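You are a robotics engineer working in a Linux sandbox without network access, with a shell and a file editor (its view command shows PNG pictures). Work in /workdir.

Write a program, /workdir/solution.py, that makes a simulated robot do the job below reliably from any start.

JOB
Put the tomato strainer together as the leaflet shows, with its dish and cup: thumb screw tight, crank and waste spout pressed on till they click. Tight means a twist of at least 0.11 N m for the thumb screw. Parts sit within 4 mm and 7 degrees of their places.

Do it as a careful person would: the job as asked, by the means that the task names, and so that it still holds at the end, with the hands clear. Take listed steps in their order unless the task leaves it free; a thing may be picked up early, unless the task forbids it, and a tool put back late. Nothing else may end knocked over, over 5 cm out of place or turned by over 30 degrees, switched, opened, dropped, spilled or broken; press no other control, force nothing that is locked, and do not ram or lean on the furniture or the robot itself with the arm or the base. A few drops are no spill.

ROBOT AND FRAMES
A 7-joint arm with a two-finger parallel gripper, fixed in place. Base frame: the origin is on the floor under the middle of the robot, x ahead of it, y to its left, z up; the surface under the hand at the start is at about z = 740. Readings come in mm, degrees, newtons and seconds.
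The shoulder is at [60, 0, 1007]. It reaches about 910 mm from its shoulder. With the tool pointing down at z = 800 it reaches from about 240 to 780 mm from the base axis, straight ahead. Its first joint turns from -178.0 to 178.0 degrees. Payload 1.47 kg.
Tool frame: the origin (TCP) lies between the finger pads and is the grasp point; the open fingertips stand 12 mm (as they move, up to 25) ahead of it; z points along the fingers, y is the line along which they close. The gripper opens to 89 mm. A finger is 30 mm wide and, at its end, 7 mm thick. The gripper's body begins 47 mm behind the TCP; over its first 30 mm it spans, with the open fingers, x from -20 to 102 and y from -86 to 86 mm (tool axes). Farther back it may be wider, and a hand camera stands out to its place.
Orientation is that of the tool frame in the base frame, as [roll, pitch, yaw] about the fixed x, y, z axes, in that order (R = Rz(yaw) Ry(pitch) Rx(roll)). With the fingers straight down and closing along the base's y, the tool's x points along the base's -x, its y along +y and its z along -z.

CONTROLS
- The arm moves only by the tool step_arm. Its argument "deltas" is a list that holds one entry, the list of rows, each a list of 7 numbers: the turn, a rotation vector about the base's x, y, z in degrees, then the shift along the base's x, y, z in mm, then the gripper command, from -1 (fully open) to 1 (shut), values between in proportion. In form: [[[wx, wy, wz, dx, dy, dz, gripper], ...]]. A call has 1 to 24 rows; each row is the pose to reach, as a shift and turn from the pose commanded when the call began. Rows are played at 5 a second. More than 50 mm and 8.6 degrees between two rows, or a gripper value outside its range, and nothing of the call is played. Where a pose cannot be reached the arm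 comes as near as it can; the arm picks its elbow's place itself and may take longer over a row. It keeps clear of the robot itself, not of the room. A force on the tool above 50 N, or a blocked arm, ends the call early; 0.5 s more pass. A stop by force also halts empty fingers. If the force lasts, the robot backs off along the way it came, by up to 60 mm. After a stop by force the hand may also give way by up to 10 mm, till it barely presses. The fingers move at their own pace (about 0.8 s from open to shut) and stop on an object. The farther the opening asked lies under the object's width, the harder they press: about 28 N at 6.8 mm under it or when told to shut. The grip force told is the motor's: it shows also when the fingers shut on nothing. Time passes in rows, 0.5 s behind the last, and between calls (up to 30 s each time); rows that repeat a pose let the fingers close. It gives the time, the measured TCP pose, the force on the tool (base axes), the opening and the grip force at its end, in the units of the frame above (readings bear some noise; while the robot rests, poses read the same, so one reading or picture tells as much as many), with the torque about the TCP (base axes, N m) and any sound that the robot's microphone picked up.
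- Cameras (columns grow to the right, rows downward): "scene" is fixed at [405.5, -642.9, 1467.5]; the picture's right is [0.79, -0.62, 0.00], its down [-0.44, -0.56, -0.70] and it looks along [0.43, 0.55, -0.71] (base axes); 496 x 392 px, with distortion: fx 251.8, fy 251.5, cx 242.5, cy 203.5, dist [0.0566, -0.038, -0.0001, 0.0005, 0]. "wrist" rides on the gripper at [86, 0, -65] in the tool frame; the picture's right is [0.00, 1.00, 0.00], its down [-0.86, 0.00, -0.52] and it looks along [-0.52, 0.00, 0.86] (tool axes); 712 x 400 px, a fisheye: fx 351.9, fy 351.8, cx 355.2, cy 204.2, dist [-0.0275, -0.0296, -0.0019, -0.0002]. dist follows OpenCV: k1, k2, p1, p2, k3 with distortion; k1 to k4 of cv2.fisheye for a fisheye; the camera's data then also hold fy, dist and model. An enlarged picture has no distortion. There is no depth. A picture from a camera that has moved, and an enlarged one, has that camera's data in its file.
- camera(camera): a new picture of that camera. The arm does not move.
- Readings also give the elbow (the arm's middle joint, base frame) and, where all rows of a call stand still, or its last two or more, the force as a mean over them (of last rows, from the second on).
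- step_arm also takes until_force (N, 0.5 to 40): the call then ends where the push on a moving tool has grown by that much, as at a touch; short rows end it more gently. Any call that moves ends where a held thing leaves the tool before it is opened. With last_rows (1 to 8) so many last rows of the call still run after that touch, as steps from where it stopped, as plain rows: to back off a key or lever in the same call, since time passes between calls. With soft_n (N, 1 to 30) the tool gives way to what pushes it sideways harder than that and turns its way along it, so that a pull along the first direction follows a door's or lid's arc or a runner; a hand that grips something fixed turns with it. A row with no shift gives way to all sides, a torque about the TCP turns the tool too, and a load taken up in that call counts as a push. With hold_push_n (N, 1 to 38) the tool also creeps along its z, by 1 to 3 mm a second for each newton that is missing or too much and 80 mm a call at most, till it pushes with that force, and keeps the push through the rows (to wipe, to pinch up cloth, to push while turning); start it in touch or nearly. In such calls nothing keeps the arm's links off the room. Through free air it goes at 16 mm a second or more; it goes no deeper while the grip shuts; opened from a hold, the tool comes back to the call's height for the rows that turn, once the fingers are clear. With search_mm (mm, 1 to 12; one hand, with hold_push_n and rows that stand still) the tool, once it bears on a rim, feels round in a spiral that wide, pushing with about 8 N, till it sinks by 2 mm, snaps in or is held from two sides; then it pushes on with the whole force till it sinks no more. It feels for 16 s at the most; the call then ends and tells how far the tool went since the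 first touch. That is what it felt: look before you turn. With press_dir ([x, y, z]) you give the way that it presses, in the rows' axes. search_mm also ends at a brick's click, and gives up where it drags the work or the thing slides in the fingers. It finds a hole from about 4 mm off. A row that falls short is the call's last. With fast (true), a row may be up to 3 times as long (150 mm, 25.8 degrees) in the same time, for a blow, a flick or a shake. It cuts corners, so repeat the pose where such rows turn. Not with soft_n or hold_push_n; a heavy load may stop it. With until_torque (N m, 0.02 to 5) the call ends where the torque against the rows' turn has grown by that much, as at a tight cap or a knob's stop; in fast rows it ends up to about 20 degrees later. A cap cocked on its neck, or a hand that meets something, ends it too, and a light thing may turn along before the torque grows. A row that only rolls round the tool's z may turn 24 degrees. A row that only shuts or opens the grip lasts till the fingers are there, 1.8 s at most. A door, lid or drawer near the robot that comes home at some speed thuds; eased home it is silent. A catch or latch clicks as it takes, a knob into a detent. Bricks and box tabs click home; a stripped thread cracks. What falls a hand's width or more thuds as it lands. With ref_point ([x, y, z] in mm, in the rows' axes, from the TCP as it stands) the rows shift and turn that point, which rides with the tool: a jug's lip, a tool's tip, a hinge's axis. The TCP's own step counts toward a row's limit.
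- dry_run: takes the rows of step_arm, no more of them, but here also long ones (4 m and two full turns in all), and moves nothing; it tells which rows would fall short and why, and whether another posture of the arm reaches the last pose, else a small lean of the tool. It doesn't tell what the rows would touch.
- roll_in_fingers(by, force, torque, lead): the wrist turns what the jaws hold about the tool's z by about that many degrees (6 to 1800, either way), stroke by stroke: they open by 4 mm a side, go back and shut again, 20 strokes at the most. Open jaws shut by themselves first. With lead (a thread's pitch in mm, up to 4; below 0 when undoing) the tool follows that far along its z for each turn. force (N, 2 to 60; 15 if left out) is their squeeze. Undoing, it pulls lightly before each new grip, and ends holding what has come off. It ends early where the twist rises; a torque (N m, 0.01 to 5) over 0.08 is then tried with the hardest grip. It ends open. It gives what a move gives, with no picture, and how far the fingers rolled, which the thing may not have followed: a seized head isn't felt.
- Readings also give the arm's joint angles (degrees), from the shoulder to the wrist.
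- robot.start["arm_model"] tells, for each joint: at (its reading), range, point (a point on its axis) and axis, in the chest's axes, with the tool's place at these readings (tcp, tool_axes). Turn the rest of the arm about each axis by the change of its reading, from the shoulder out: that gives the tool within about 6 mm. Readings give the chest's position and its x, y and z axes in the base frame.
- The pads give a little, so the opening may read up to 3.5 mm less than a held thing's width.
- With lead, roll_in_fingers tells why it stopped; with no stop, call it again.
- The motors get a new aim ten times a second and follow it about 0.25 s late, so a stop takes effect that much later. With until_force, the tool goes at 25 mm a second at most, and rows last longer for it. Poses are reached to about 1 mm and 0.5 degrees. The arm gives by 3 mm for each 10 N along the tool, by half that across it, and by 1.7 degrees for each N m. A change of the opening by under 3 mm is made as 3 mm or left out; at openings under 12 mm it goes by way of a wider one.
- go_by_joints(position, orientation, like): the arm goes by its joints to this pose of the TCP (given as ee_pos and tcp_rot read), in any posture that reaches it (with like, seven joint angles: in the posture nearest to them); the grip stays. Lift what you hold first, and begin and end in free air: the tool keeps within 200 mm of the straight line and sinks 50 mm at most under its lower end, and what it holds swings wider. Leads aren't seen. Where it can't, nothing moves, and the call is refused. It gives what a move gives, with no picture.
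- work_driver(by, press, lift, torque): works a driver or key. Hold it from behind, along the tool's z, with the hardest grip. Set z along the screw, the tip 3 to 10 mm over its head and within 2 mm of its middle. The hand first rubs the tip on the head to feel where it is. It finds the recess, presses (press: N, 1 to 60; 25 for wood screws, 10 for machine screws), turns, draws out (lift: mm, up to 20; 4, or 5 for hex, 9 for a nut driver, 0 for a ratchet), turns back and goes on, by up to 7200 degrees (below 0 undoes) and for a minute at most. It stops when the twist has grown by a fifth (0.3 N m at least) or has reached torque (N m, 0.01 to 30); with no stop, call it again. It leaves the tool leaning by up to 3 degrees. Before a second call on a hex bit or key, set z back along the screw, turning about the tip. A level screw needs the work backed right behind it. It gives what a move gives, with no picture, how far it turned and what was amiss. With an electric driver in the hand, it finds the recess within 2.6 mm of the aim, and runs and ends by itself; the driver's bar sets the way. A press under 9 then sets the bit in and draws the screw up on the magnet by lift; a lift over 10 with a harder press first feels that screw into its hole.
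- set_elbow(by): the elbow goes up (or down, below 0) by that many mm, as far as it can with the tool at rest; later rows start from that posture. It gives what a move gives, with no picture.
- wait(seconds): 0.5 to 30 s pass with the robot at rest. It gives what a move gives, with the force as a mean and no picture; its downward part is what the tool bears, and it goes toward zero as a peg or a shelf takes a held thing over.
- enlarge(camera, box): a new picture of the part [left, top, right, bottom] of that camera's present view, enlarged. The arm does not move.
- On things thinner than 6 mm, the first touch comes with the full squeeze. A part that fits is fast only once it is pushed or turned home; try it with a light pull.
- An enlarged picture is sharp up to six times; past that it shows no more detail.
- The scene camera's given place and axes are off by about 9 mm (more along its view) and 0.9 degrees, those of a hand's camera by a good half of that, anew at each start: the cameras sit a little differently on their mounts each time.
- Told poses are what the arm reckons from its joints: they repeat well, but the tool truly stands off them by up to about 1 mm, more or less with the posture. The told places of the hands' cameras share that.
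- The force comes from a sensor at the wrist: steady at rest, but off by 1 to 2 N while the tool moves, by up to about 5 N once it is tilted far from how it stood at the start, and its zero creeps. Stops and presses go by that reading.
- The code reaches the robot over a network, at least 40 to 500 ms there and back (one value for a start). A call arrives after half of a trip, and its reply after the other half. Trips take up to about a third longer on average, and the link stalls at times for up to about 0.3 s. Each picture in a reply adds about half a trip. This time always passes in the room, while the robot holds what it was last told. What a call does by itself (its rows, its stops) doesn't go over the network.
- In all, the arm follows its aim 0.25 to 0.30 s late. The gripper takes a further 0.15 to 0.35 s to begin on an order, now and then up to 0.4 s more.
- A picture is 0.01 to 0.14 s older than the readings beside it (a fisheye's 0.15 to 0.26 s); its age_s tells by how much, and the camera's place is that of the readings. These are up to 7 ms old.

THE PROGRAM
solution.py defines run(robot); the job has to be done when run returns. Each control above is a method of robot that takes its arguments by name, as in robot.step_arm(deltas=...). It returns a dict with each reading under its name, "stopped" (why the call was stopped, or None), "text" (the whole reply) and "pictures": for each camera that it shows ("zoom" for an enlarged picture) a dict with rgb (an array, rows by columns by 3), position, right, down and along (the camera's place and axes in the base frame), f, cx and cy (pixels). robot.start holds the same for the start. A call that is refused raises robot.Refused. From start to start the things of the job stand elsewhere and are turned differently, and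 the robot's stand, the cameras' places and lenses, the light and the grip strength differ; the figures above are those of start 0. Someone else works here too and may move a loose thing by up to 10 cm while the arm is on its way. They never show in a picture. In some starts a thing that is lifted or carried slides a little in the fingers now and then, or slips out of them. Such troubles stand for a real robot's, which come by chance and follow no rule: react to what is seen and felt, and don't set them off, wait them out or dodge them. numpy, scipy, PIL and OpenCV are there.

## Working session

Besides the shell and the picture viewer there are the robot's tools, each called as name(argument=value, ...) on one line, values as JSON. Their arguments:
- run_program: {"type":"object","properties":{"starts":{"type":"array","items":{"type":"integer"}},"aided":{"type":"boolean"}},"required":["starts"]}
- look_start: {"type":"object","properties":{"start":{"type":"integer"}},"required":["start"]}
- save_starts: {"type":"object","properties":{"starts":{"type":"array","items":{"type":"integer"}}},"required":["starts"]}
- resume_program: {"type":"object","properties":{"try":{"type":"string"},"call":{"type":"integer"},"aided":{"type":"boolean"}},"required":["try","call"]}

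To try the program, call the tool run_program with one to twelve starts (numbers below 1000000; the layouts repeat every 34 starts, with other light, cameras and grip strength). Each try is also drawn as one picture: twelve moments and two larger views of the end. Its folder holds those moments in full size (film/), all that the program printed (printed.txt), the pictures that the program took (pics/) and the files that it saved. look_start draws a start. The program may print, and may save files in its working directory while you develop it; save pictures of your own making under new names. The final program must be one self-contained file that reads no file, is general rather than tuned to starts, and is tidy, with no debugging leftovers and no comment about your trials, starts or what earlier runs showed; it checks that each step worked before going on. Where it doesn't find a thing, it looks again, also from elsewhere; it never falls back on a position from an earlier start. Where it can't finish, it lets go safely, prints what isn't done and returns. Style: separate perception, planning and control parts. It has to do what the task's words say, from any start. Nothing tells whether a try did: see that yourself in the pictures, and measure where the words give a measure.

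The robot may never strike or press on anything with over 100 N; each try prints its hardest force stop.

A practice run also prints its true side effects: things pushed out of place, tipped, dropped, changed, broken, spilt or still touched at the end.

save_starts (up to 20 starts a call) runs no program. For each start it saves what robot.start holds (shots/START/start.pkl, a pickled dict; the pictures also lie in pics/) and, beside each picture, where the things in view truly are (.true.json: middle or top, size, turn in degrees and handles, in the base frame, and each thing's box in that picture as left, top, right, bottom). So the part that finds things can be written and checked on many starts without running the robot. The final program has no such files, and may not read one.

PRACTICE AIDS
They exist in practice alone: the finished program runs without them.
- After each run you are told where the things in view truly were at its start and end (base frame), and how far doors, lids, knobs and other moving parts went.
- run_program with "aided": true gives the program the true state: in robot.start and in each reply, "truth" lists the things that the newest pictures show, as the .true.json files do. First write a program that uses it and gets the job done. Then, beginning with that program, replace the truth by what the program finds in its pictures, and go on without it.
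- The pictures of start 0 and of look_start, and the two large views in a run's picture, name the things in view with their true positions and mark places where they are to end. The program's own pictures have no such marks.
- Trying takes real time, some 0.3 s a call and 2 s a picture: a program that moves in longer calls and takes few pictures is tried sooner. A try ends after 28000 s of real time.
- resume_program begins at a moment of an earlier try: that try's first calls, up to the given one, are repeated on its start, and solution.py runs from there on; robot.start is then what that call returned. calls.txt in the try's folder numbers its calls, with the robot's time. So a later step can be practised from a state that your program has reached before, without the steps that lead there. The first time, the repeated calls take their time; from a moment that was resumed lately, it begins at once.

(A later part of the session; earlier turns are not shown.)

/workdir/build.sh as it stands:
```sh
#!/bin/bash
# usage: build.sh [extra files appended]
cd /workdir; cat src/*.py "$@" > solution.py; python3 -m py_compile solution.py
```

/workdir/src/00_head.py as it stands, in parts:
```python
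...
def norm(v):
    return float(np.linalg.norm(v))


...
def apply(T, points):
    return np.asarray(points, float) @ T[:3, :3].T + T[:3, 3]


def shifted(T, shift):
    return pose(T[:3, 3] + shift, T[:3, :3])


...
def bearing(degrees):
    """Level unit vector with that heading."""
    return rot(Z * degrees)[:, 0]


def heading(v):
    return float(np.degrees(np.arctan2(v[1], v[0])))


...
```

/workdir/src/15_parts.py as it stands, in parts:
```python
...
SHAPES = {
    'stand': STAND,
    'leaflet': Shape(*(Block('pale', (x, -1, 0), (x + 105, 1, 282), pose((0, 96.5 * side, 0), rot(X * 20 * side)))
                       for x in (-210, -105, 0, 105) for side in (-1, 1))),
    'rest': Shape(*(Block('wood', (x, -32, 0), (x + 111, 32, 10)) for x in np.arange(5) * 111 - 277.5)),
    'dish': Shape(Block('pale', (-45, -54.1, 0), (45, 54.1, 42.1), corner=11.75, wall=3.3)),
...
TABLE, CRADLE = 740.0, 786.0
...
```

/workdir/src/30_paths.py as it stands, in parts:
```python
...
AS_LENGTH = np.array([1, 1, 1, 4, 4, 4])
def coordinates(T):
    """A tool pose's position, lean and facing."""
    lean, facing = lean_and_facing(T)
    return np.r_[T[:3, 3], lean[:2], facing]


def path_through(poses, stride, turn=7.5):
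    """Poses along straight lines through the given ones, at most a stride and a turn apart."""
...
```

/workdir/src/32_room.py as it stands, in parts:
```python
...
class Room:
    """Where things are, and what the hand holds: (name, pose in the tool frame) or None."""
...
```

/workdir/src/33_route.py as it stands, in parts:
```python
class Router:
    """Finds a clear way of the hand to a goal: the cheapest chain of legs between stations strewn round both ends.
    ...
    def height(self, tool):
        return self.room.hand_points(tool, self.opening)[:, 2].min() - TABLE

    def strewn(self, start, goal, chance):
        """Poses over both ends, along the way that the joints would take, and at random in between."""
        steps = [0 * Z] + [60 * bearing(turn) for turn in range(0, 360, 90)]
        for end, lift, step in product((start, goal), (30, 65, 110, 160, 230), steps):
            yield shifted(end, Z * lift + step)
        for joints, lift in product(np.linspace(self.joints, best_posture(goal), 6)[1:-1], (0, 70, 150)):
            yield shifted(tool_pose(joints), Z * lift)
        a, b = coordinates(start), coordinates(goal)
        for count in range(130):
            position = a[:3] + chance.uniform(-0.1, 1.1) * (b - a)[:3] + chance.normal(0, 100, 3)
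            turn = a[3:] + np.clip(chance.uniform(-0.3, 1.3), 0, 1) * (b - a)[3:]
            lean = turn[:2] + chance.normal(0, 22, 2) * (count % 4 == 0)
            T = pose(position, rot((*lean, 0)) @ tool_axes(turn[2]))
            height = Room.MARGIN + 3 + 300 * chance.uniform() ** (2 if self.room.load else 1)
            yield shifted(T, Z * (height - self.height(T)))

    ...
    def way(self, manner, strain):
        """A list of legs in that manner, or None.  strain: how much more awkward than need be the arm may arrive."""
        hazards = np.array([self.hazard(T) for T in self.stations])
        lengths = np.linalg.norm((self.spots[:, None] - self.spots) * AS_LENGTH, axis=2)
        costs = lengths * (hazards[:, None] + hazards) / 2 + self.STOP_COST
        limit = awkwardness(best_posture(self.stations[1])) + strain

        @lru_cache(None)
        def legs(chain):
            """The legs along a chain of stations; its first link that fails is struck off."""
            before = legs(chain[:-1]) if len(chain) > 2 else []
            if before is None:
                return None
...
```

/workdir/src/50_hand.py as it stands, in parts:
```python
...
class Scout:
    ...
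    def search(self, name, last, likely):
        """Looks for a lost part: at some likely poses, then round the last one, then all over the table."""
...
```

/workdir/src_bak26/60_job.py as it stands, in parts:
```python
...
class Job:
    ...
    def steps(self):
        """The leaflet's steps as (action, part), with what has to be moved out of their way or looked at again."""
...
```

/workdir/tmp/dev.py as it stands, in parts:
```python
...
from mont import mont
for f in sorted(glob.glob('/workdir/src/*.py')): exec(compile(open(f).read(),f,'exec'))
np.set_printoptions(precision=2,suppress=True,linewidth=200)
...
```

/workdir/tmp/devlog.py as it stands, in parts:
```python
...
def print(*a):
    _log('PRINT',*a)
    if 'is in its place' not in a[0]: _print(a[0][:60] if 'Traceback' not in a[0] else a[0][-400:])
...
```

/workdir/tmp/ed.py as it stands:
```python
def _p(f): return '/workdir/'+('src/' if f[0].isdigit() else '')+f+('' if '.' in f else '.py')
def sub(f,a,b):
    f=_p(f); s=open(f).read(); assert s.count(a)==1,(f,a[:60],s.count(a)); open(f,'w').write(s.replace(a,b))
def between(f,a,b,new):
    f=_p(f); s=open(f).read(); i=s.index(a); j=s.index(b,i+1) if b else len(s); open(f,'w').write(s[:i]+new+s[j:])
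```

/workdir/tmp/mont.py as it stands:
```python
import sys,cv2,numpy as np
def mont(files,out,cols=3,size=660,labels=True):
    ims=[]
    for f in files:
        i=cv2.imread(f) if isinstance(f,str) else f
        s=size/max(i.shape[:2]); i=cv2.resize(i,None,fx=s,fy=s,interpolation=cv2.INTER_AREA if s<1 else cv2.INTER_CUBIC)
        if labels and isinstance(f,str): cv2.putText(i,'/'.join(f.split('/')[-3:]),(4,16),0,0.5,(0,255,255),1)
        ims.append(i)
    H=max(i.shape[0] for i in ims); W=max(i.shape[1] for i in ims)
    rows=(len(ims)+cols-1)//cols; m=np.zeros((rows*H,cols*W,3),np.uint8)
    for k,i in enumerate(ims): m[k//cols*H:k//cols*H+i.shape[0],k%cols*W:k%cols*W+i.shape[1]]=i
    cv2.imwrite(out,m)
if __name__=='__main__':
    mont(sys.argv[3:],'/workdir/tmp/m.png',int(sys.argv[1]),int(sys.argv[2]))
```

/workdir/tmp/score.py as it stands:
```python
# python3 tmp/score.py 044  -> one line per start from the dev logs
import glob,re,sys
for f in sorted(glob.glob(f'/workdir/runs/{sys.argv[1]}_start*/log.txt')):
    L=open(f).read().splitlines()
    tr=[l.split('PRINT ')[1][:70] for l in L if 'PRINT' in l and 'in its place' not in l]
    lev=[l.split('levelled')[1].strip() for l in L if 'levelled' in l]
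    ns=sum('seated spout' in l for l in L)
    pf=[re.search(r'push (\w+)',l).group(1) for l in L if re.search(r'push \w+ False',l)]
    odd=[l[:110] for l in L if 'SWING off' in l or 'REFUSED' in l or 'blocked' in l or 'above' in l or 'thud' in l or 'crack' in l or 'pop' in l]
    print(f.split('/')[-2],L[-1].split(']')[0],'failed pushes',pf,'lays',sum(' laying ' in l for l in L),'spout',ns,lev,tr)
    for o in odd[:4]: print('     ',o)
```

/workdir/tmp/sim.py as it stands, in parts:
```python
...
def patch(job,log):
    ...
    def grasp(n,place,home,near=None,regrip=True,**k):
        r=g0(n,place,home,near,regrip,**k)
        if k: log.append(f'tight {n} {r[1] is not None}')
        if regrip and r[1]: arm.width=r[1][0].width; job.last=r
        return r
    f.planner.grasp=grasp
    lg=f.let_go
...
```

```bash
cd /workdir && cat > tmp/moved.py <<'EOF'
import glob,re,numpy as np
for f in sorted(glob.glob('/workdir/runs/05[1-8]*/log.txt'))+sorted(glob.glob('/workdir/runs/04[46]*/log.txt')):
    L=open(f).read().splitlines(); step='survey'; touched=set()
    for i,l in enumerate(L):
        if 'STEP' in l: step=l.split('STEP ')[1].split(' cpu')[0]
        m=re.search(r' took (\w+)',l)
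        if m: touched.add(m.group(1))
        m=re.search(r'TRUTH moved (\w+) \[([^\]]+)\] -> \[([^\]]+)\]',l)
        if m and m.group(1) not in touched:
            a,b=(np.array(x.split(','),float) for x in m.group(2,3))
            if np.linalg.norm(a-b)>12: print(f[14:-8],l.split(']')[0],'during',step,':',m.group(1),a,b-a)
        if 'is not where it was' in l or 'fingers missed' in l: print('    ',f[14:-8],l[:90])
EOF
python3 tmp/moved.py | cut -c1-150
```

```text
     051_start144 [155 284s] PRINT Trouble with the screw: the screw is not where it was.
     053_start151 [134 255s] PRINT Trouble with the screw: the screw is not where it was.
     053_start151 [219 578s] PRINT Trouble with the hopper: the hopper is not where it was.
     053_start155 [139 271s] PRINT Trouble with the screw: the fingers missed the screw.
     054_start165 [244 612s] PRINT Trouble with the hopper: the fingers missed the hopper.
     054_start167 [234 652s] PRINT Trouble with the crank: the crank is not where it was.
     054_start183 [67 136s] PRINT Trouble with the cup: the fingers missed the cup.
     055_start165 [179 510s] PRINT Trouble with the hopper: the hopper is not where it was.
     056_start205 [139 246s] PRINT Trouble with the screw: the screw is not where it was.
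     056_start210 [378 834s] PRINT Trouble with the hopper: the hopper is not where it was.
     056_start213 [189 520s] PRINT Trouble with the hopper: the fingers missed the hopper.
     056_start214 [289 714s] PRINT Trouble with the crank: the crank is not where it was.
     058_start218 [42 85s] PRINT Trouble with the dish: the fingers missed the dish.
     058_start218 [259 677s] PRINT Trouble with the bushing: the fingers missed the bushing.
     044_start69 [79 137s] PRINT Trouble with the cup: the cup is not where it was.
044_start77 [430 1064s during fit spout : rest [380. -48. 763.] [ 1. -2. 23.]
044_start77 [437 1081s during fit spout : rest [381. -50. 786.] [ 34.  14. -23.]
     046_start104 [207 555s] PRINT Trouble with the crank: the crank is not where it was.
     046_start106 [38 66s] PRINT Trouble with the dish: the fingers missed the dish.
     046_start111 [135 240s] PRINT Trouble with the screw: the fingers missed the screw.
     046_start120 [37 73s] PRINT Trouble with the dish: the fingers missed the dish.
```

```bash
cd /workdir/tmp && cat > e1.py <<'EOF'
from ed import *
sub('33_route',"""        a, b = coordinates(start), coordinates(goal)
        for count in range(130):
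""","""        a, b = coordinates(start), coordinates(goal)
        for far, turn in product((110, 160, 210), range(-60, 61, 30)) if self.room.load else ():
            T = shifted(goal, far * bearing(heading(a - b) + turn))
            yield from (T, shifted(T, Z * (Room.MARGIN + 3 - self.height(T))))
        for count in range(130):
""")
sub('33_route','''"""Poses over both ends, along the way that the joints would take, and at random in between."""''',
'''"""Poses over both ends, along the way that the joints would take, before the goal, and at random."""''')
sub('33_route',"""        lengths = np.linalg.norm((self.spots[:, None] - self.spots) * AS_LENGTH, axis=2)
""","""        steps = np.abs(self.spots[:, None] - self.spots) * AS_LENGTH
        lengths = np.linalg.norm(steps, axis=2)
        if self.room.load:  # it goes level and rises late, rather than aslant
            lengths = np.linalg.norm(np.delete(steps, 2, axis=2), axis=2) + 0.5 * steps[..., 2]
""")
EOF
python3 e1.py; (V=1 OMP_NUM_THREADS=1 timeout 280 python3 sim.py plain 17 5 > /tmp/a.txt 2>&1 &  V=1 OMP_NUM_THREADS=1 timeout 280 python3 sim.py plain 12 21 > /tmp/b.txt 2>&1; wait); cut -c1-170 /tmp/a.txt /tmp/b.txt
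```

```text
   dish line 0.4s [ 621. -130.] h30 > [ 722. -135.] h34 > [670.  96.] h59
   cup line 0.1s [ 684. -321.] h30 > [ 675. -102.] h28 > [670.   8.] h64
   auger line 0.1s [493.  43.] h72 > [670.  19.] h131
   screen line 0.1s [ 507. -170.] h66 > [670.  -3.] h125
   screw line 0.0s [644. 340.] h30 > [550. 400.] h40
   screw line 2.2s [550. 400.] h30 > [599. 503.] h116 > [670. 157.] h173 > [670. 157.] h143
   bushing line 0.2s [483. 202.] h75 > [670. 310.] h134
   crank line 0.2s [511. 314.] h30 > [602. 380.] h28 > [703. 336.] h139
   spout line 0.2s [ 515. -294.] h73 > [ 612. -149.] h58 > [670.  24.] h132
   hopper line 1.0s [814. 414.] h30 > [732. 311.] h185 > [670. 220.] h185
   plunger line 2.6s [464. 426.] h30 > [617. 389.] h31 > [641. 326.] h253 > [648. 276.] h277 > [670. 220.] h253
seed 17 layout 17 done 10 33s route 12s {}
     lay screw
   dish line 1.7s [ 710. -254.] h30 > [ 736. -173.] h34 > [733.  31.] h59 > [621. 145.] h59
   cup line 0.1s [624. -59.] h30 > [621.  57.] h65
   auger line 0.4s [477. 160.] h72 > [528. 126.] h131 > [621.  67.] h131
   screen line 0.1s [472. -54.] h66 > [621.  46.] h125
   screw line 2.8s [630. 538.] h30 > [630. 478.] h190 > [600. 525.] h40
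   screw line 1.4s [600. 525.] h30 > [620. 447.] h107 > [698. 362.] h114 > [711. 268.] h128 > [621. 206.] h128
   hopper line 0.0s [762. 419.] h30 > [625. 525.] h40
   bushing line 0.0s [482. 318.] h75 > [621. 358.] h134
   crank line 0.4s [425. 422.] h30 > [502. 368.] h105 > [654. 385.] h139
   spout line 0.2s [ 471. -178.] h73 > [637. -60.] h53 > [621.  73.] h132
   hopper line 0.8s [625. 525.] h30 > [710. 402.] h28 > [682. 360.] h185 > [621. 269.] h185
   plunger line 1.8s [517. 456.] h30 > [629. 447.] h53 > [623. 429.] h253 > [621. 269.] h253
seed 5 layout 5 done 10 38s route 15s {}
     lay screw
     lay hopper
   dish line 0.1s [ 630. -186.] h30 > [570.  96.] h59
   cup line 0.1s [ 547. -354.] h30 > [ 563. -102.] h28 > [570.   8.] h64
   auger line 0.7s [380. 133.] h72 > [477.  77.] h131 > [570.  18.] h131
   screen line 0.1s [413. -78.] h66 > [570.  -3.] h125
   screw line 0.2s [419. 664.] h29 > [522. 584.] h35 > [525. 500.] h40
   screw line 3.2s [525. 500.] h30 > [465. 379.] h44 > [563. 352.] h121 > [563. 352.] h201 > [570. 157.] h115
   bushing line 0.1s [356. 290.] h75 > [418. 289.] h74 > [570. 309.] h134
   crank line 0.1s [419. 380.] h30 > [603. 336.] h139
   spout line 0.3s [ 432. -200.] h73 > [570.  24.] h132
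   hopper line 0.4s [659. 209.] h30 > [659. 209.] h190 > [570. 220.] h185
   plunger line 1.0s [624. 418.] h30 > [636. 340.] h65 > [648. 298.] h253 > [570. 220.] h253
seed 12 layout 12 done 10 31s route 12s {}
     lay screw
   dish line 0.8s [ 607. -242.] h30 > [ 607. -242.] h95 > [570.  96.] h59
   cup line 0.1s [ 626. -106.] h30 > [570.   8.] h64
   auger line 0.1s [394.  46.] h72 > [570.  19.] h131
   screen line 0.1s [ 395. -167.] h66 > [570.  -3.] h125
   screw line 1.6s [465. 614.] h30 > [525. 614.] h60 > [645. 339.] h142 > [600. 263.] h115 > [570. 157.] h115
   bushing line 0.2s [393. 205.] h75 > [426. 260.] h67 > [570. 309.] h134
   crank line 0.3s [395. 318.] h30 > [564. 340.] h114 > [603. 336.] h139
   spout line 0.4s [ 398. -292.] h73 > [ 592. -184.] h29 > [570.  24.] h132
   hopper line 0.8s [764. 356.] h30 > [680. 226.] h28 > [680. 226.] h185 > [570. 220.] h185
   plunger line 2.6s [488. 419.] h30 > [543. 348.] h120 > [543. 348.] h270 > [570. 220.] h253
seed 21 layout 21 done 10 26s route 13s {}
```

```bash
cd /workdir/tmp && sed -i "s#glob.glob('/workdir/src/\*.py')#glob.glob(os.environ.get('SRC','/workdir/src')+'/*.py')#" dev.py && python3 - <<'EOF'
s=open('sim.py').read()
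s=s.replace("""        return r
    Router.way=way""","""        if r and room.load and os.environ.get('EXPO'):
            P=path_through([start]+[T for l in r for T in l[0]],30); n,held=room.load
            h=np.array([apply(T@held,SHAPES[n].points)[:,2].min()-TABLE for T in P]); sev=np.clip((h-45)/70,0,1)
            builtins.print('EXPO',n,len(P),round(sev.sum(),2),round(sev[:8].sum(),2),round(time.time()-t,2))
        return r
    Router.way=way""")
open('sim.py','w').write(s)
EOF
S="0 2 3 5 7 9 12 14 17 19 21 23 26 28"
(EXPO=1 OMP_NUM_THREADS=1 timeout 560 python3 -u sim.py plain $S > /tmp/a.txt 2>&1 &  SRC=/workdir/src_bak35 EXPO=1 OMP_NUM_THREADS=1 timeout 560 python3 -u sim.py plain $S > /tmp/b.txt 2>&1; wait)
cat > expo.py <<'EOF'
import sys,collections,numpy as np
for f in sys.argv[1:]:
    d=collections.defaultdict(list)
    for l in open(f):
        if l.startswith('EXPO'): w=l.split(); d[w[1]].append(list(map(float,w[2:])))
    print(f,sum(l.startswith('seed') for l in open(f)),'NO ROUTE' in open(f).read())
    for n,v in d.items(): print('  ',n,len(v),np.mean(v,0).round(1))
EOF
python3 expo.py /tmp/a.txt /tmp/b.txt
```

```text
/tmp/a.txt 14 False
   dish 14 [14.6  2.5  1.2  0.8]
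   cup 14 [13.   0.8  0.2  0.2]
   auger 14 [8.1 6.7 6.2 0.4]
   screen 14 [8.  5.9 5.5 0.1]
   screw 22 [24.5 14.8  1.8  1.6]
   plunger 18 [15.2  9.4  1.7  1.6]
   bushing 14 [9.7 7.  5.4 0.3]
   crank 14 [9.5 5.1 3.5 0.3]
   spout 14 [12.7  7.3  3.5  0.3]
   hopper 19 [11.6  6.4  2.5  0.7]
/tmp/b.txt 14 False
   dish 14 [14.4  2.4  1.1  0.5]
   cup 14 [12.1  1.3  0.4  0.1]
   auger 14 [8.4 6.9 6.2 0.4]
   screen 14 [8.  5.9 5.4 0.1]
   screw 22 [23.8 14.5  2.   1.4]
   plunger 18 [13.1  9.7  3.7  1.8]
   bushing 14 [9.6 7.1 5.4 0.3]
   crank 14 [9.2 5.1 3.8 0.2]
   spout 14 [12.8  7.1  3.5  0.2]
   hopper 19 [9.9 6.9 4.1 0.9]
```

```bash
cd /workdir && cp -r src src_bak36 && ./build.sh tmp/devlog.py && awk 'length>120' src/*.py; rm -rf runs/031_start*/pics runs/0[0-2]*/pics
```

```text
(no output)
```

run_program(starts=[228,229,230,231,232,233,234,235,238,239,240,221], aided=true)

```text
start 228: the program ran to its end; ended at 902 s after 348 calls; force stops 0; side effects: none; picture: runs/059_start228/film.png
truly, at the start (base frame, mm): pulp dish middle [637.0, -203.0, 761.0], turned 129.0 degrees; skins cup middle [679.0, -337.0, 766.0], turned -90.0 degrees; strainer auger middle [456.0, 77.0, 787.0], turned -87.0 degrees; strainer screen middle [467.0, -136.0, 786.0], turned -87.0 degrees; shaft bushing middle [447.0, 235.0, 786.0], turned -87.0 degrees; strainer hopper middle [758.0, 411.0, 784.0], turned -119.0 degrees; strainer plunger middle [585.0, 553.0, 804.0], turned 106.0 degrees; thumb screw middle [374.0, 207.0, 752.0], turned 48.0 degrees; strainer crank middle [441.0, 332.0, 751.0], turned 173.0 degrees; waste spout middle [473.0, -261.0, 786.0], turned -113.0 degrees; drying rest middle [461.0, -19.0, 763.0], turned -87.0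 degrees
truly, at the end (base frame, mm): pulp dish middle [620.0, 45.0, 775.0], turned 90.0 degrees; skins cup middle [620.0, -43.0, 780.0], turned -119.0 degrees; strainer screen middle [620.0, 63.0, 844.0], turned 171.0 degrees; strainer hopper middle [620.0, 169.0, 923.0], turned -127.0 degrees; strainer plunger middle [619.0, 169.0, 941.0], turned 81.0 degrees; thumb screw middle [620.0, 107.0, 888.0], turned -158.0 degrees; strainer crank middle [620.0, 258.0, 810.0], turned 2.0 degrees; waste spout middle [620.0, -5.0, 843.0], turned 61.0 degrees; drying rest middle [461.0, -19.0, 763.0], turned -87.0 degrees
The strainer is put together.

start 229: the program ran to its end; ended at 1019 s after 378 calls; force stops 0; side effects: none; picture: runs/059_start229/film.png
truly, at the start (base frame, mm): pulp dish middle [634.0, -264.0, 761.0], turned 72.0 degrees; skins cup middle [615.0, -144.0, 766.0], turned -133.0 degrees; strainer auger middle [431.0, 108.0, 787.0], turned -95.0 degrees; strainer screen middle [413.0, -105.0, 786.0], turned -95.0 degrees; shaft bushing middle [445.0, 265.0, 786.0], turned -95.0 degrees; strainer hopper middle [794.0, 413.0, 784.0], turned -21.0 degrees; strainer plunger middle [540.0, 563.0, 804.0], turned -13.0 degrees; thumb screw middle [471.0, 430.0, 752.0], turned 4.0 degrees; strainer crank middle [573.0, 411.0, 751.0], turned -163.0 degrees; waste spout middle [402.0, -229.0, 786.0], turned -121.0 degrees; peg block middle [450.0, 572.0, 752.0], turned -90.0 degrees
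truly, at the end (base frame, mm): pulp dish middle [620.0, 145.0, 775.0], turned 90.0 degrees; skins cup middle [620.0, 57.0, 780.0], turned -28.0 degrees; strainer screen middle [620.0, 163.0, 844.0], turned 12.0 degrees; shaft bushing middle [620.0, 311.0, 844.0], turned 111.0 degrees; strainer hopper middle [620.0, 270.0, 923.0], turned -24.0 degrees; strainer plunger middle [620.0, 269.0, 941.0], turned -49.0 degrees; thumb screw middle [620.0, 207.0, 888.0], turned -75.0 degrees; strainer crank middle [621.0, 358.0, 810.0], turned 176.0 degrees; waste spout middle [620.0, 95.0, 844.0], turned 101.0 degrees; drying rest middle [424.0, 12.0, 763.0], turned -95.0 degrees
Trouble with the screen: the screen slipped out of the finge
The strainer is put together.

start 230: the program ran to its end; ended at 848 s after 359 calls; force stops 0; side effects: none; picture: runs/059_start230/film.png
truly, at the start (base frame, mm): pulp dish middle [589.0, -378.0, 761.0], turned 51.0 degrees; skins cup middle [655.0, -220.0, 766.0], turned 69.0 degrees; strainer auger middle [432.0, 87.0, 787.0], turned -95.0 degrees; strainer screen middle [414.0, -126.0, 786.0], turned -95.0 degrees; shaft bushing middle [445.0, 244.0, 786.0], turned -95.0 degrees; strainer hopper middle [576.0, 301.0, 784.0], turned 12.0 degrees; strainer plunger middle [634.0, 506.0, 804.0], turned 124.0 degrees; thumb screw middle [583.0, 442.0, 752.0], turned 26.0 degrees; strainer crank middle [370.0, 339.0, 751.0], turned 175.0 degrees; waste spout middle [403.0, -251.0, 786.0], turned -121.0 degrees; peg block middle [400.0, 472.0, 752.0], turned -90.0 degrees; drying rest middle [424.0, -9.0, 763.0], turned -95.0 degrees
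truly, at the end (base frame, mm): pulp dish middle [570.0, 46.0, 775.0], turned 90.0 degrees; skins cup middle [570.0, -42.0, 780.0], turned 124.0 degrees; strainer screen middle [570.0, 63.0, 844.0], turned 167.0 degrees; shaft bushing middle [570.0, 211.0, 844.0], turned 1.0 degrees; strainer hopper middle [570.0, 170.0, 923.0], turned 52.0 degrees; strainer plunger middle [570.0, 169.0, 941.0], turned 101.0 degrees; thumb screw middle [570.0, 107.0, 888.0], turned -56.0 degrees; strainer crank middle [571.0, 258.0, 810.0], turned 179.0 degrees; waste spout middle [570.0, -5.0, 844.0], turned 112.0 degrees; drying rest middle [424.0, -9.0, 763.0], turned -95.0 degrees
The strainer is put together.

start 231: the program ran to its end; ended at 911 s after 413 calls; force stops 0; side effects: none; picture: runs/059_start231/film.png
truly, at the start (base frame, mm): pulp dish middle [750.0, -160.0, 761.0], turned 153.0 degrees; skins cup middle [829.0, 170.0, 766.0], turned -162.0 degrees; strainer auger middle [536.0, 38.0, 787.0], turned -88.0 degrees; strainer screen middle [544.0, -175.0, 786.0], turned -88.0 degrees; shaft bushing middle [531.0, 196.0, 786.0], turned -88.0 degrees; strainer hopper middle [777.0, 322.0, 784.0], turned 158.0 degrees; strainer plunger middle [612.0, 340.0, 804.0], turned 99.0 degrees; thumb screw middle [597.0, 504.0, 752.0], turned -63.0 degrees; strainer crank middle [524.0, 373.0, 751.0], turned -172.0 degrees; waste spout middle [548.0, -300.0, 786.0], turned -114.0 degrees; drying rest middle [540.0, -58.0, 763.0], turned -88.0 degrees
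truly, at the end (base frame, mm): pulp dish middle [669.0, 96.0, 775.0], turned -90.0 degrees; skins cup middle [670.0, 7.0, 780.0], turned 126.0 degrees; strainer screen middle [670.0, 113.0, 844.0], turned 168.0 degrees; shaft bushing middle [670.0, 261.0, 844.0], turned 180.0 degrees; strainer hopper middle [671.0, 219.0, 923.0], turned -179.0 degrees; strainer plunger middle [671.0, 219.0, 941.0], turned 90.0 degrees; thumb screw middle [670.0, 157.0, 888.0], turned -59.0 degrees; strainer crank middle [671.0, 308.0, 810.0], turned 180.0 degrees; waste spout middle [670.0, 45.0, 844.0], turned 125.0 degrees; drying rest middle [541.0, -58.0, 763.0], turned -88.0 degrees
Trouble with the hopper: the fingers missed the hopper.
The strainer is put together.

start 232: the program ran to its end; ended at 1085 s after 430 calls; force stops 0; side effects: none; picture: runs/059_start232/film.png
truly, at the start (base frame, mm): pulp dish middle [540.0, -180.0, 761.0], turned 55.0 degrees; skins cup middle [530.0, -390.0, 766.0], turned 86.0 degrees; strainer auger middle [399.0, 139.0, 787.0], turned -88.0 degrees; strainer screen middle [409.0, -74.0, 786.0], turned -87.0 degrees; shaft bushing middle [392.0, 297.0, 786.0], turned -88.0 degrees; strainer hopper middle [588.0, 428.0, 784.0], turned -149.0 degrees; strainer plunger middle [651.0, 559.0, 804.0], turned -93.0 degrees; thumb screw middle [408.0, 636.0, 752.0], turned -167.0 degrees; strainer crank middle [372.0, 395.0, 751.0], turned 171.0 degrees; waste spout middle [414.0, -199.0, 786.0], turned -114.0 degrees; peg block middle [400.0, 522.0, 752.0], turned -90.0 degrees
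truly, at the end (base frame, mm): pulp dish middle [569.0, 96.0, 775.0], turned 90.0 degrees; skins cup middle [570.0, 8.0, 780.0], turned -153.0 degrees; strainer screen middle [570.0, 113.0, 844.0], turned 151.0 degrees; shaft bushing middle [570.0, 261.0, 844.0], turned 140.0 degrees; strainer hopper middle [570.0, 220.0, 923.0], turned -168.0 degrees; strainer plunger middle [570.0, 221.0, 941.0], turned -122.0 degrees; thumb screw middle [570.0, 157.0, 888.0], turned 161.0 degrees; strainer crank middle [570.0, 308.0, 810.0], turned 4.0 degrees; waste spout middle [570.0, 45.0, 844.0], turned 86.0 degrees; drying rest middle [403.0, 44.0, 763.0], turned -87.0 degrees
Trouble with the crank: the fingers missed the crank.
The strainer is put together.

start 233: the program ran to its end; ended at 772 s after 352 calls; force stops 0; side effects: none; picture: runs/059_start233/film.png
truly, at the start (base frame, mm): pulp dish middle [554.0, -193.0, 761.0], turned -164.0 degrees; skins cup middle [682.0, -180.0, 766.0], turned 4.0 degrees; strainer auger middle [399.0, -23.0, 787.0], turned -83.0 degrees; strainer screen middle [425.0, -235.0, 786.0], turned -83.0 degrees; shaft bushing middle [380.0, 134.0, 786.0], turned -83.0 degrees; strainer hopper middle [581.0, 291.0, 784.0], turned -42.0 degrees; strainer plunger middle [341.0, 491.0, 804.0], turned 158.0 degrees; thumb screw middle [420.0, 235.0, 752.0], turned -10.0 degrees; strainer crank middle [429.0, 349.0, 751.0], turned -167.0 degrees; waste spout middle [441.0, -359.0, 786.0], turned -109.0 degrees
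truly, at the end (base frame, mm): pulp dish middle [570.0, 46.0, 775.0], turned 90.0 degrees; skins cup middle [570.0, -42.0, 780.0], turned 106.0 degrees; strainer screen middle [570.0, 63.0, 844.0], turned 172.0 degrees; strainer hopper middle [570.0, 170.0, 923.0], turned -134.0 degrees; strainer plunger middle [570.0, 170.0, 941.0], turned 102.0 degrees; thumb screw middle [570.0, 107.0, 888.0], turned -59.0 degrees; strainer crank middle [570.0, 258.0, 810.0], turned 165.0 degrees; waste spout middle [570.0, -5.0, 843.0], turned 99.0 degrees; drying rest middle [412.0, -118.0, 763.0], turned -83.0 degrees
The strainer is put together.

start 234: the program ran to its end; ended at 812 s after 362 calls; force stops 0; side effects: none; picture: runs/059_start234/film.png
truly, at the start (base frame, mm): pulp dish middle [351.0, -468.0, 761.0], turned 128.0 degrees; skins cup middle [583.0, -359.0, 766.0], turned 65.0 degrees; strainer auger middle [396.0, -120.0, 787.0], turned -131.0 degrees; strainer screen middle [255.0, -281.0, 786.0], turned -131.0 degrees; shaft bushing middle [500.0, -1.0, 786.0], turned -131.0 degrees; strainer hopper middle [792.0, -67.0, 784.0], turned 153.0 degrees; strainer plunger middle [884.0, 23.0, 804.0], turned 108.0 degrees; thumb screw middle [830.0, 86.0, 752.0], turned -30.0 degrees; strainer crank middle [584.0, 48.0, 751.0], turned 121.0 degrees; waste spout middle [173.0, -375.0, 786.0], turned -158.0 degrees; drying rest middle [332.0, -193.0, 763.0], turned -131.0 degrees
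truly, at the end (base frame, mm): pulp dish middle [542.0, -265.0, 775.0], turned 45.0 degrees; skins cup middle [479.0, -327.0, 780.0], turned 146.0 degrees; strainer screen middle [554.0, -252.0, 844.0], turned 124.0 degrees; shaft bushing middle [659.0, -148.0, 844.0], turned -43.0 degrees; strainer hopper middle [629.0, -176.0, 923.0], turned -114.0 degrees; strainer plunger middle [629.0, -176.0, 941.0], turned 90.0 degrees; thumb screw middle [585.0, -221.0, 888.0], turned -102.0 degrees; strainer crank middle [692.0, -115.0, 810.0], turned 133.0 degrees; waste spout middle [506.0, -301.0, 844.0], turned 96.0 degrees; drying rest middle [333.0, -193.0, 763.0], turned -131.0 degrees
The strainer is put together.

start 235: the program ran to its end; ended at 867 s after 376 calls; force stops 0; side effects: none; picture: runs/059_start235/film.png
truly, at the start (base frame, mm): pulp dish middle [651.0, -304.0, 761.0], turned -80.0 degrees; skins cup middle [530.0, -208.0, 766.0], turned -91.0 degrees; strainer auger middle [428.0, -39.0, 787.0], turned -86.0 degrees; strainer screen middle [443.0, -252.0, 786.0], turned -86.0 degrees; shaft bushing middle [416.0, 118.0, 786.0], turned -86.0 degrees; strainer hopper middle [648.0, 317.0, 784.0], turned -136.0 degrees; strainer plunger middle [511.0, 581.0, 804.0], turned -9.0 degrees; thumb screw middle [592.0, 460.0, 752.0], turned -87.0 degrees; strainer crank middle [485.0, 294.0, 751.0], turned -164.0 degrees; waste spout middle [452.0, -377.0, 786.0], turned -112.0 degrees
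truly, at the end (base frame, mm): pulp dish middle [620.0, -4.0, 775.0], turned -90.0 degrees; skins cup middle [621.0, -93.0, 780.0], turned -155.0 degrees; strainer screen middle [620.0, 13.0, 844.0], turned 10.0 degrees; strainer hopper middle [620.0, 120.0, 923.0], turned -140.0 degrees; strainer plunger middle [621.0, 120.0, 941.0], turned -40.0 degrees; thumb screw middle [620.0, 57.0, 888.0], turned -118.0 degrees; strainer crank middle [621.0, 208.0, 810.0], turned 175.0 degrees; waste spout middle [621.0, -55.0, 843.0], turned 24.0 degrees; drying rest middle [435.0, -135.0, 763.0], turned -86.0 degrees
The strainer is put together.

start 238: the program ran to its end; ended at 855 s after 386 calls; force stops 0; side effects: none; picture: runs/059_start238/film.png
truly, at the start (base frame, mm): pulp dish middle [632.0, -317.0, 761.0], turned -166.0 degrees; skins cup middle [684.0, -180.0, 766.0], turned 142.0 degrees; strainer auger middle [467.0, 24.0, 787.0], turned -84.0 degrees; strainer screen middle [488.0, -189.0, 786.0], turned -84.0 degrees; shaft bushing middle [451.0, 181.0, 786.0], turned -84.0 degrees; strainer hopper middle [690.0, 401.0, 784.0], turned 4.0 degrees; strainer plunger middle [647.0, 278.0, 804.0], turned 173.0 degrees; thumb screw middle [529.0, 582.0, 752.0], turned -28.0 degrees; strainer crank middle [482.0, 343.0, 751.0], turned -173.0 degrees; waste spout middle [500.0, -313.0, 786.0], turned -111.0 degrees
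truly, at the end (base frame, mm): pulp dish middle [670.0, 46.0, 775.0], turned -90.0 degrees; skins cup middle [670.0, -42.0, 780.0], turned 99.0 degrees; strainer screen middle [670.0, 63.0, 844.0], turned 171.0 degrees; shaft bushing middle [670.0, 211.0, 844.0], turned 15.0 degrees; strainer hopper middle [670.0, 169.0, 923.0], turned -17.0 degrees; strainer plunger middle [670.0, 170.0, 941.0], turned 175.0 degrees; thumb screw middle [670.0, 107.0, 888.0], turned -66.0 degrees; strainer crank middle [671.0, 258.0, 810.0], turned 178.0 degrees; waste spout middle [670.0, -5.0, 843.0], turned 130.0 degrees; drying rest middle [476.0, -72.0, 763.0], turned -84.0 degrees
Trouble with the cup: the cup is not where it was.
The strainer is put together.

start 239: the program ran to its end; ended at 873 s after 367 calls; force stops 0; side effects: none; picture: runs/059_start239/film.png
truly, at the start (base frame, mm): pulp dish middle [576.0, -296.0, 761.0], turned 93.0 degrees; skins cup middle [706.0, -236.0, 766.0], turned 78.0 degrees; strainer auger middle [468.0, 41.0, 787.0], turned -91.0 degrees; strainer screen middle [464.0, -172.0, 786.0], turned -91.0 degrees; shaft bushing middle [470.0, 199.0, 786.0], turned -91.0 degrees; strainer hopper middle [847.0, 288.0, 784.0], turned -150.0 degrees; strainer plunger middle [650.0, 327.0, 804.0], turned -28.0 degrees; thumb screw middle [530.0, 591.0, 752.0], turned 23.0 degrees; strainer crank middle [487.0, 285.0, 751.0], turned -175.0 degrees; waste spout middle [462.0, -297.0, 786.0], turned -117.0 degrees; drying rest middle [466.0, -55.0, 763.0], turned -91.0 degrees
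truly, at the end (base frame, mm): pulp dish middle [670.0, 47.0, 775.0], turned 90.0 degrees; skins cup middle [670.0, -42.0, 780.0], turned 40.0 degrees; strainer screen middle [670.0, 63.0, 844.0], turned 164.0 degrees; strainer hopper middle [670.0, 171.0, 923.0], turned -149.0 degrees; strainer plunger middle [671.0, 171.0, 941.0], turned -34.0 degrees; thumb screw middle [670.0, 107.0, 888.0], turned -84.0 degrees; strainer crank middle [670.0, 258.0, 810.0], turned 62.0 degrees; waste spout middle [670.0, -5.0, 844.0], turned 135.0 degrees; drying rest middle [466.0, -55.0, 763.0], turned -91.0 degrees
The strainer is put together.

start 240: the program ran to its end; ended at 962 s after 384 calls; force stops 0; side effects: none; picture: runs/059_start240/film.png
truly, at the start (base frame, mm): pulp dish middle [599.0, -318.0, 761.0], turned 87.0 degrees; skins cup middle [457.0, -328.0, 766.0], turned -38.0 degrees; strainer auger middle [475.0, 138.0, 787.0], turned -92.0 degrees; strainer screen middle [466.0, -75.0, 786.0], turned -92.0 degrees; shaft bushing middle [481.0, 296.0, 786.0], turned -92.0 degrees; strainer hopper middle [739.0, 200.0, 784.0], turned 38.0 degrees; strainer plunger middle [754.0, 434.0, 804.0], turned -58.0 degrees; thumb screw middle [687.0, 327.0, 752.0], turned -67.0 degrees; strainer crank middle [555.0, 432.0, 751.0], turned 179.0 degrees; waste spout middle [461.0, -200.0, 786.0], turned -119.0 degrees; drying rest middle [471.0, 42.0, 763.0], turned -92.0 degrees
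truly, at the end (base frame, mm): pulp dish middle [619.0, 96.0, 775.0], turned 90.0 degrees; skins cup middle [620.0, 8.0, 780.0], turned -92.0 degrees; strainer screen middle [620.0, 113.0, 844.0], turned 168.0 degrees; shaft bushing middle [620.0, 261.0, 844.0], turned 1.0 degrees; strainer hopper middle [621.0, 220.0, 923.0], turned 100.0 degrees; strainer plunger middle [621.0, 219.0, 941.0], turned -80.0 degrees; thumb screw middle [620.0, 157.0, 888.0], turned -58.0 degrees; strainer crank middle [621.0, 308.0, 810.0], turned 175.0 degrees; waste spout middle [620.0, 45.0, 844.0], turned 157.0 degrees; drying rest middle [470.0, 42.0, 763.0], turned -92.0 degrees
Trouble with the hopper: the hopper is not where it was.
The strainer is put together.

start 221: the program ran to its end; ended at 1016 s after 403 calls; force stops 0; side effects: none; picture: runs/059_start221/film.png
truly, at the start (base frame, mm): pulp dish middle [621.0, -132.0, 761.0], turned -9.0 degrees; skins cup middle [683.0, -322.0, 766.0], turned -80.0 degrees; strainer auger middle [493.0, 42.0, 787.0], turned -87.0 degrees; strainer screen middle [506.0, -171.0, 786.0], turned -86.0 degrees; shaft bushing middle [483.0, 200.0, 786.0], turned -87.0 degrees; strainer hopper middle [814.0, 411.0, 784.0], turned 72.0 degrees; strainer plunger middle [464.0, 423.0, 804.0], turned -141.0 degrees; thumb screw middle [644.0, 339.0, 752.0], turned 149.0 degrees; strainer crank middle [512.0, 313.0, 751.0], turned 172.0 degrees; waste spout middle [514.0, -296.0, 786.0], turned -113.0 degrees; drying rest middle [499.0, -54.0, 763.0], turned -86.0 degrees
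truly, at the end (base frame, mm): pulp dish middle [671.0, 96.0, 775.0], turned -90.0 degrees; skins cup middle [670.0, 8.0, 780.0], turned 8.0 degrees; strainer screen middle [670.0, 113.0, 844.0], turned 8.0 degrees; shaft bushing middle [670.0, 261.0, 844.0], turned 179.0 degrees; strainer hopper middle [671.0, 220.0, 923.0], turned 78.0 degrees; strainer plunger middle [670.0, 221.0, 941.0], turned -174.0 degrees; thumb screw middle [670.0, 157.0, 888.0], turned -60.0 degrees; strainer crank middle [671.0, 308.0, 810.0], turned 179.0 degrees; waste spout middle [670.0, 45.0, 843.0], turned 19.0 degrees; drying rest middle [498.0, -54.0, 763.0], turned -87.0 degrees
Trouble with the plunger: the plunger slipped out of the fin
The strainer is put together.
```

```bash
cd /workdir && python3 tmp/score.py 059 | cut -c1-150; grep -B4 -A3 "plunger slipped" runs/059_start221/log.txt | cut -c1-170; grep -h "seated crank" runs/059_start{233,239}/log.txt | cut -c1-170
```

```text
059_start221 [403 1016s failed pushes [] lays 1 spout 2 ['True [ 1.1  0.3 -2.2]'] ['Trouble with the plunger: the plunger slipped out of the fingers.'
059_start228 [348 901s failed pushes ['screen'] lays 0 spout 2 ['True [ 0.4  0.2 -0.6]'] ['The strainer is put together.']
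059_start229 [378 1018s failed pushes [] lays 0 spout 2 ['True [ 0.6 -0.  -1. ]'] ['Trouble with the screen: the screen slipped out of the fingers.', 
      [313 876s]    SWING off [573.  93. 939.] lean 20>-0 face -0 got [573.  93. 939.] lean 20>-0 face 0 [ 48.  -0. 
059_start230 [359 848s failed pushes [] lays 1 spout 2 ['True [ 0.8  0.  -0.9]'] ['The strainer is put together.']
059_start231 [413 910s failed pushes [] lays 3 spout 2 ['True [ 1.   0.  -0.9]'] ['Trouble with the hopper: the fingers missed the hopper.', 'The stra
059_start232 [430 1084s failed pushes ['dish'] lays 2 spout 2 ['True [ 0.9  0.2 -0.7]'] ['Trouble with the crank: the fingers missed the crank.', 'The
059_start233 [352 772s failed pushes [] lays 1 spout 2 ['True [ 1.   0.3 -0.9]'] ['The strainer is put together.']
059_start234 [362 812s failed pushes [] lays 1 spout 2 ['True [ 0.9  0.5 -1.7]'] ['The strainer is put together.']
059_start235 [376 867s failed pushes [] lays 1 spout 2 ['True [ 0.9  0.8 -1.3]'] ['The strainer is put together.']
059_start238 [386 854s failed pushes [] lays 2 spout 2 ['True [ 1.1  0.7 -0.8]'] ['Trouble with the cup: the cup is not where it was.', 'The strainer 
059_start239 [367 872s failed pushes [] lays 1 spout 2 ['True [ 0.8  0.2 -1. ]'] ['The strainer is put together.']
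059_start240 [384 962s failed pushes ['dish'] lays 1 spout 2 ['True [ 0.6  0.1 -1.6]'] ['Trouble with the hopper: the hopper is not where it was.', 'T
[347 910s]   took plunger gap 31.6 27.8
[349 911s]    held plunger q=0.91 gap 31.6 change [ 0.3  0.1 -0.2  0.1 -0.2  0. ] err [ 0.7 -0.3  1. ] (true [464.0, 424.0, 834.0] -141.0/0)
[349 911s]    carry line [465. 424.] h31 > [615. 422.] h28 > [711. 374.] h28 > [698. 326.] h253 > [670. 220.] h253
[350 916s]    step_arm stopped in row 6: the held thing left the tool; the commanded pose is now the measured one [] F [0.9 0.4 0.2] gap 0.0
[351 917s] PRINT Trouble with the plunger: the plunger slipped out of the fingers.
[351 917s]  search plunger [612.6 422.  767.2] 0
[365 939s]    lying plunger q=0.93 moved [ 0.2 -0.7  0.6] 0deg err [0.1 0.2 0.9] (true [540.0, 425.0, 804.0] -150.0/0)
[365 939s]    lying plunger q=0.93 moved [ 0.1 -0.2  0.6] 1deg err [0.1 0.2 0.9] (true [540.0, 425.0, 804.0] -150.0/0)
[238 585s]    seated crank q=0.94 offsets [0.5 1.1 0. ] in stand [-53.5  -0.2 103.7] err [-0.1  0.8  0.1] (true [575.0, 259.0, 810.0] 180.0/90)
[249 606s]    seated crank q=0.89 offsets [1.  1.3 0.4] in stand [-54.   -0.3 103.6] err [ 0.   1.1 -0.4] (true [570.0, 259.0, 810.0] 171.0/90)
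[297 684s]    seated crank q=0.88 offsets [-0.9  1.4  0.1] in stand [-52.1   0.1 103.4] err [ 0.3  0.3 -0.6] (true [570.0, 258.0, 810.0] 165.0/90)
[250 644s]    seated crank q=0.87 offsets [-0.7  1.7  1.2] in stand [-52.3  -0.8 102.9] err [ 0.2 -0.5  0.3] (true [674.0, 260.0, 810.0] 180.0/90)
[261 667s]    seated crank q=0.83 offsets [-0.2  1.2  0.9] in stand [-52.8   0.  103.4] err [ 0.1 -0.3  0.2] (true [670.0, 260.0, 810.0] 172.0/90)
[313 769s]    seated crank q=0.94 offsets [-1.4  1.4  0.1] in stand [-51.6   0.4 103.5] err [ 0.4  0.2 -0.2] (true [670.0, 258.0, 810.0] 62.0/90)
```

```bash
cd /workdir && for s in 232 240 228; do echo == $s; grep -E -B4 -A7 "push \w+ False" runs/059_start$s/log.txt | grep -v -E "TRUTH|SHORT|carry|grasp" | cut -c1-175; done
```

```text
== 232
[47 102s]    stand from here [-0.1  0.1 -0. ]
[50 106s]    held dish q=0.92 gap 2.9 change [-0.  -0.  -0.1 -0.1  0.   0.1] err [ 0.4 -0.5  0.2] (true [570.0, 96.0, 820.0] 90.0/1)
[51 111s]    step_arm stopped in row 17: force  [] F [-0.3 -0.4  0.7] gap 2.9
[51 111s]   push dish False short by 4.1 [570.  53. 796.] lean 1>40 face -0 F [-0.3 -0.4  0.7] gap 2.9 j [-26.  26.  33. 118. -19.  41.  19.]
[55 117s]    held dish q=0.86 gap 2.9 change [ 0.1 -0.   0.   0.   0.   0. ] err [-0.  -0.3 -0.3] (true [570.0, 96.0, 820.0] 90.0/1)
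[56 123s]    step_arm stopped in row 19: force  [] F [ 0.  -0.1  0.5] gap 2.9
[56 123s]   push dish True short by 0.1 [570.  53. 796.] lean 1>41 face -0 F [ 0.  -0.1  0.5] gap 2.9 j [-24.  26.  31. 118. -20.  41.  20.]
[60 128s]    seated dish q=0.99 offsets [-0.1  0.6  0.2] in stand [124.   -0.6  13.9] err [ 0.1 -0.  -0.1] (true [569.0, 96.0, 775.0] 90.0/0)
[60 128s] PRINT The dish is in its place.
[60 128s] STEP fit cup cpu 28
== 240
[48 102s]    stand from here [-0.   0.3  0.1]
[51 106s]    held dish q=0.80 gap 2.9 change [ 0.   0.  -0.2 -0.  -0.1  0. ] err [-0.4 -1.2  0.6] (true [620.0, 96.0, 819.0] 90.0/1)
[52 110s]    step_arm stopped in row 17: force  [] F [-0.3  0.4  0.6] gap 2.9
[52 110s]   push dish False short by 4.6 [620.  53. 796.] lean 1>24 face -0 F [-0.3  0.4  0.6] gap 2.9 j [  0.  30.   6. 106.  -3.  44.   7.]
[56 116s]    held dish q=0.81 gap 2.9 change [ 0.  -0.  -0.  -0.  -0.1  0. ] err [-0.1 -1.   0. ] (true [620.0, 97.0, 820.0] 90.0/1)
[57 121s]    step_arm stopped in row 19: force  [] F [-0.3  0.1  0.5] gap 2.9
[57 121s]   push dish True short by 1.0 [620.  53. 796.] lean 1>23 face -0 F [-0.3  0.1  0.5] gap 2.9 j [  1.  30.   5. 106.  -4.  44.   8.]
[61 126s]    seated dish q=0.99 offsets [-0.   0.4  0.2] in stand [124.2  -0.4  14. ] err [ 0.2 -0.9 -0. ] (true [619.0, 96.0, 775.0] 90.0/0)
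[61 126s] PRINT The dish is in its place.
[61 126s] STEP fit cup cpu 27
== 228
[121 256s]    stand from here [0. 0. 0.]
[124 261s]    held screen q=0.83 gap 38.1 change [-0. -0. -0.  0.  0.  0.] err [-1.6 -1.1 -0.4] (true [620.0, -54.0, 845.0] -106.0/90)
[127 275s]   push screen False short by 2.8 [619.  57. 858.] lean 0>-90 face -90 F [  0.3 -14.3  -0.2] gap 37.1 j [  4.  24.   2. 104.  -2.  52.  97.]
[132 285s]    held screen q=0.85 gap 37.1 change [-3.5 -0.1  0.1  0.  -0.1 -0.3] err [-1.7 -1.1 -0.2] (true [620.0, -50.0, 845.0] -153.0/90)
[135 296s]    held screen q=0.82 gap 37.1 change [-0.  0. -0.  0.  0. -0.] err [-1.2 -0.5 -0.4] (true [620.0, -54.0, 845.0] 154.0/90)
[138 309s]   push screen True short by -0.3 [619.  53. 858.] lean 0>-90 face -90 F [ 1.2 -8.  -0.4] gap 37.1 j [  5.  24.   1. 104.  -1.  52.  97.]
[142 315s]    seated screen q=0.83 offsets [0.7 0.3 2. ] in stand [ 50.7  -0.  105. ] err [-1.  -1.3 -0.3] (true [620.0, 64.0, 843.0] 107.0/92)
```

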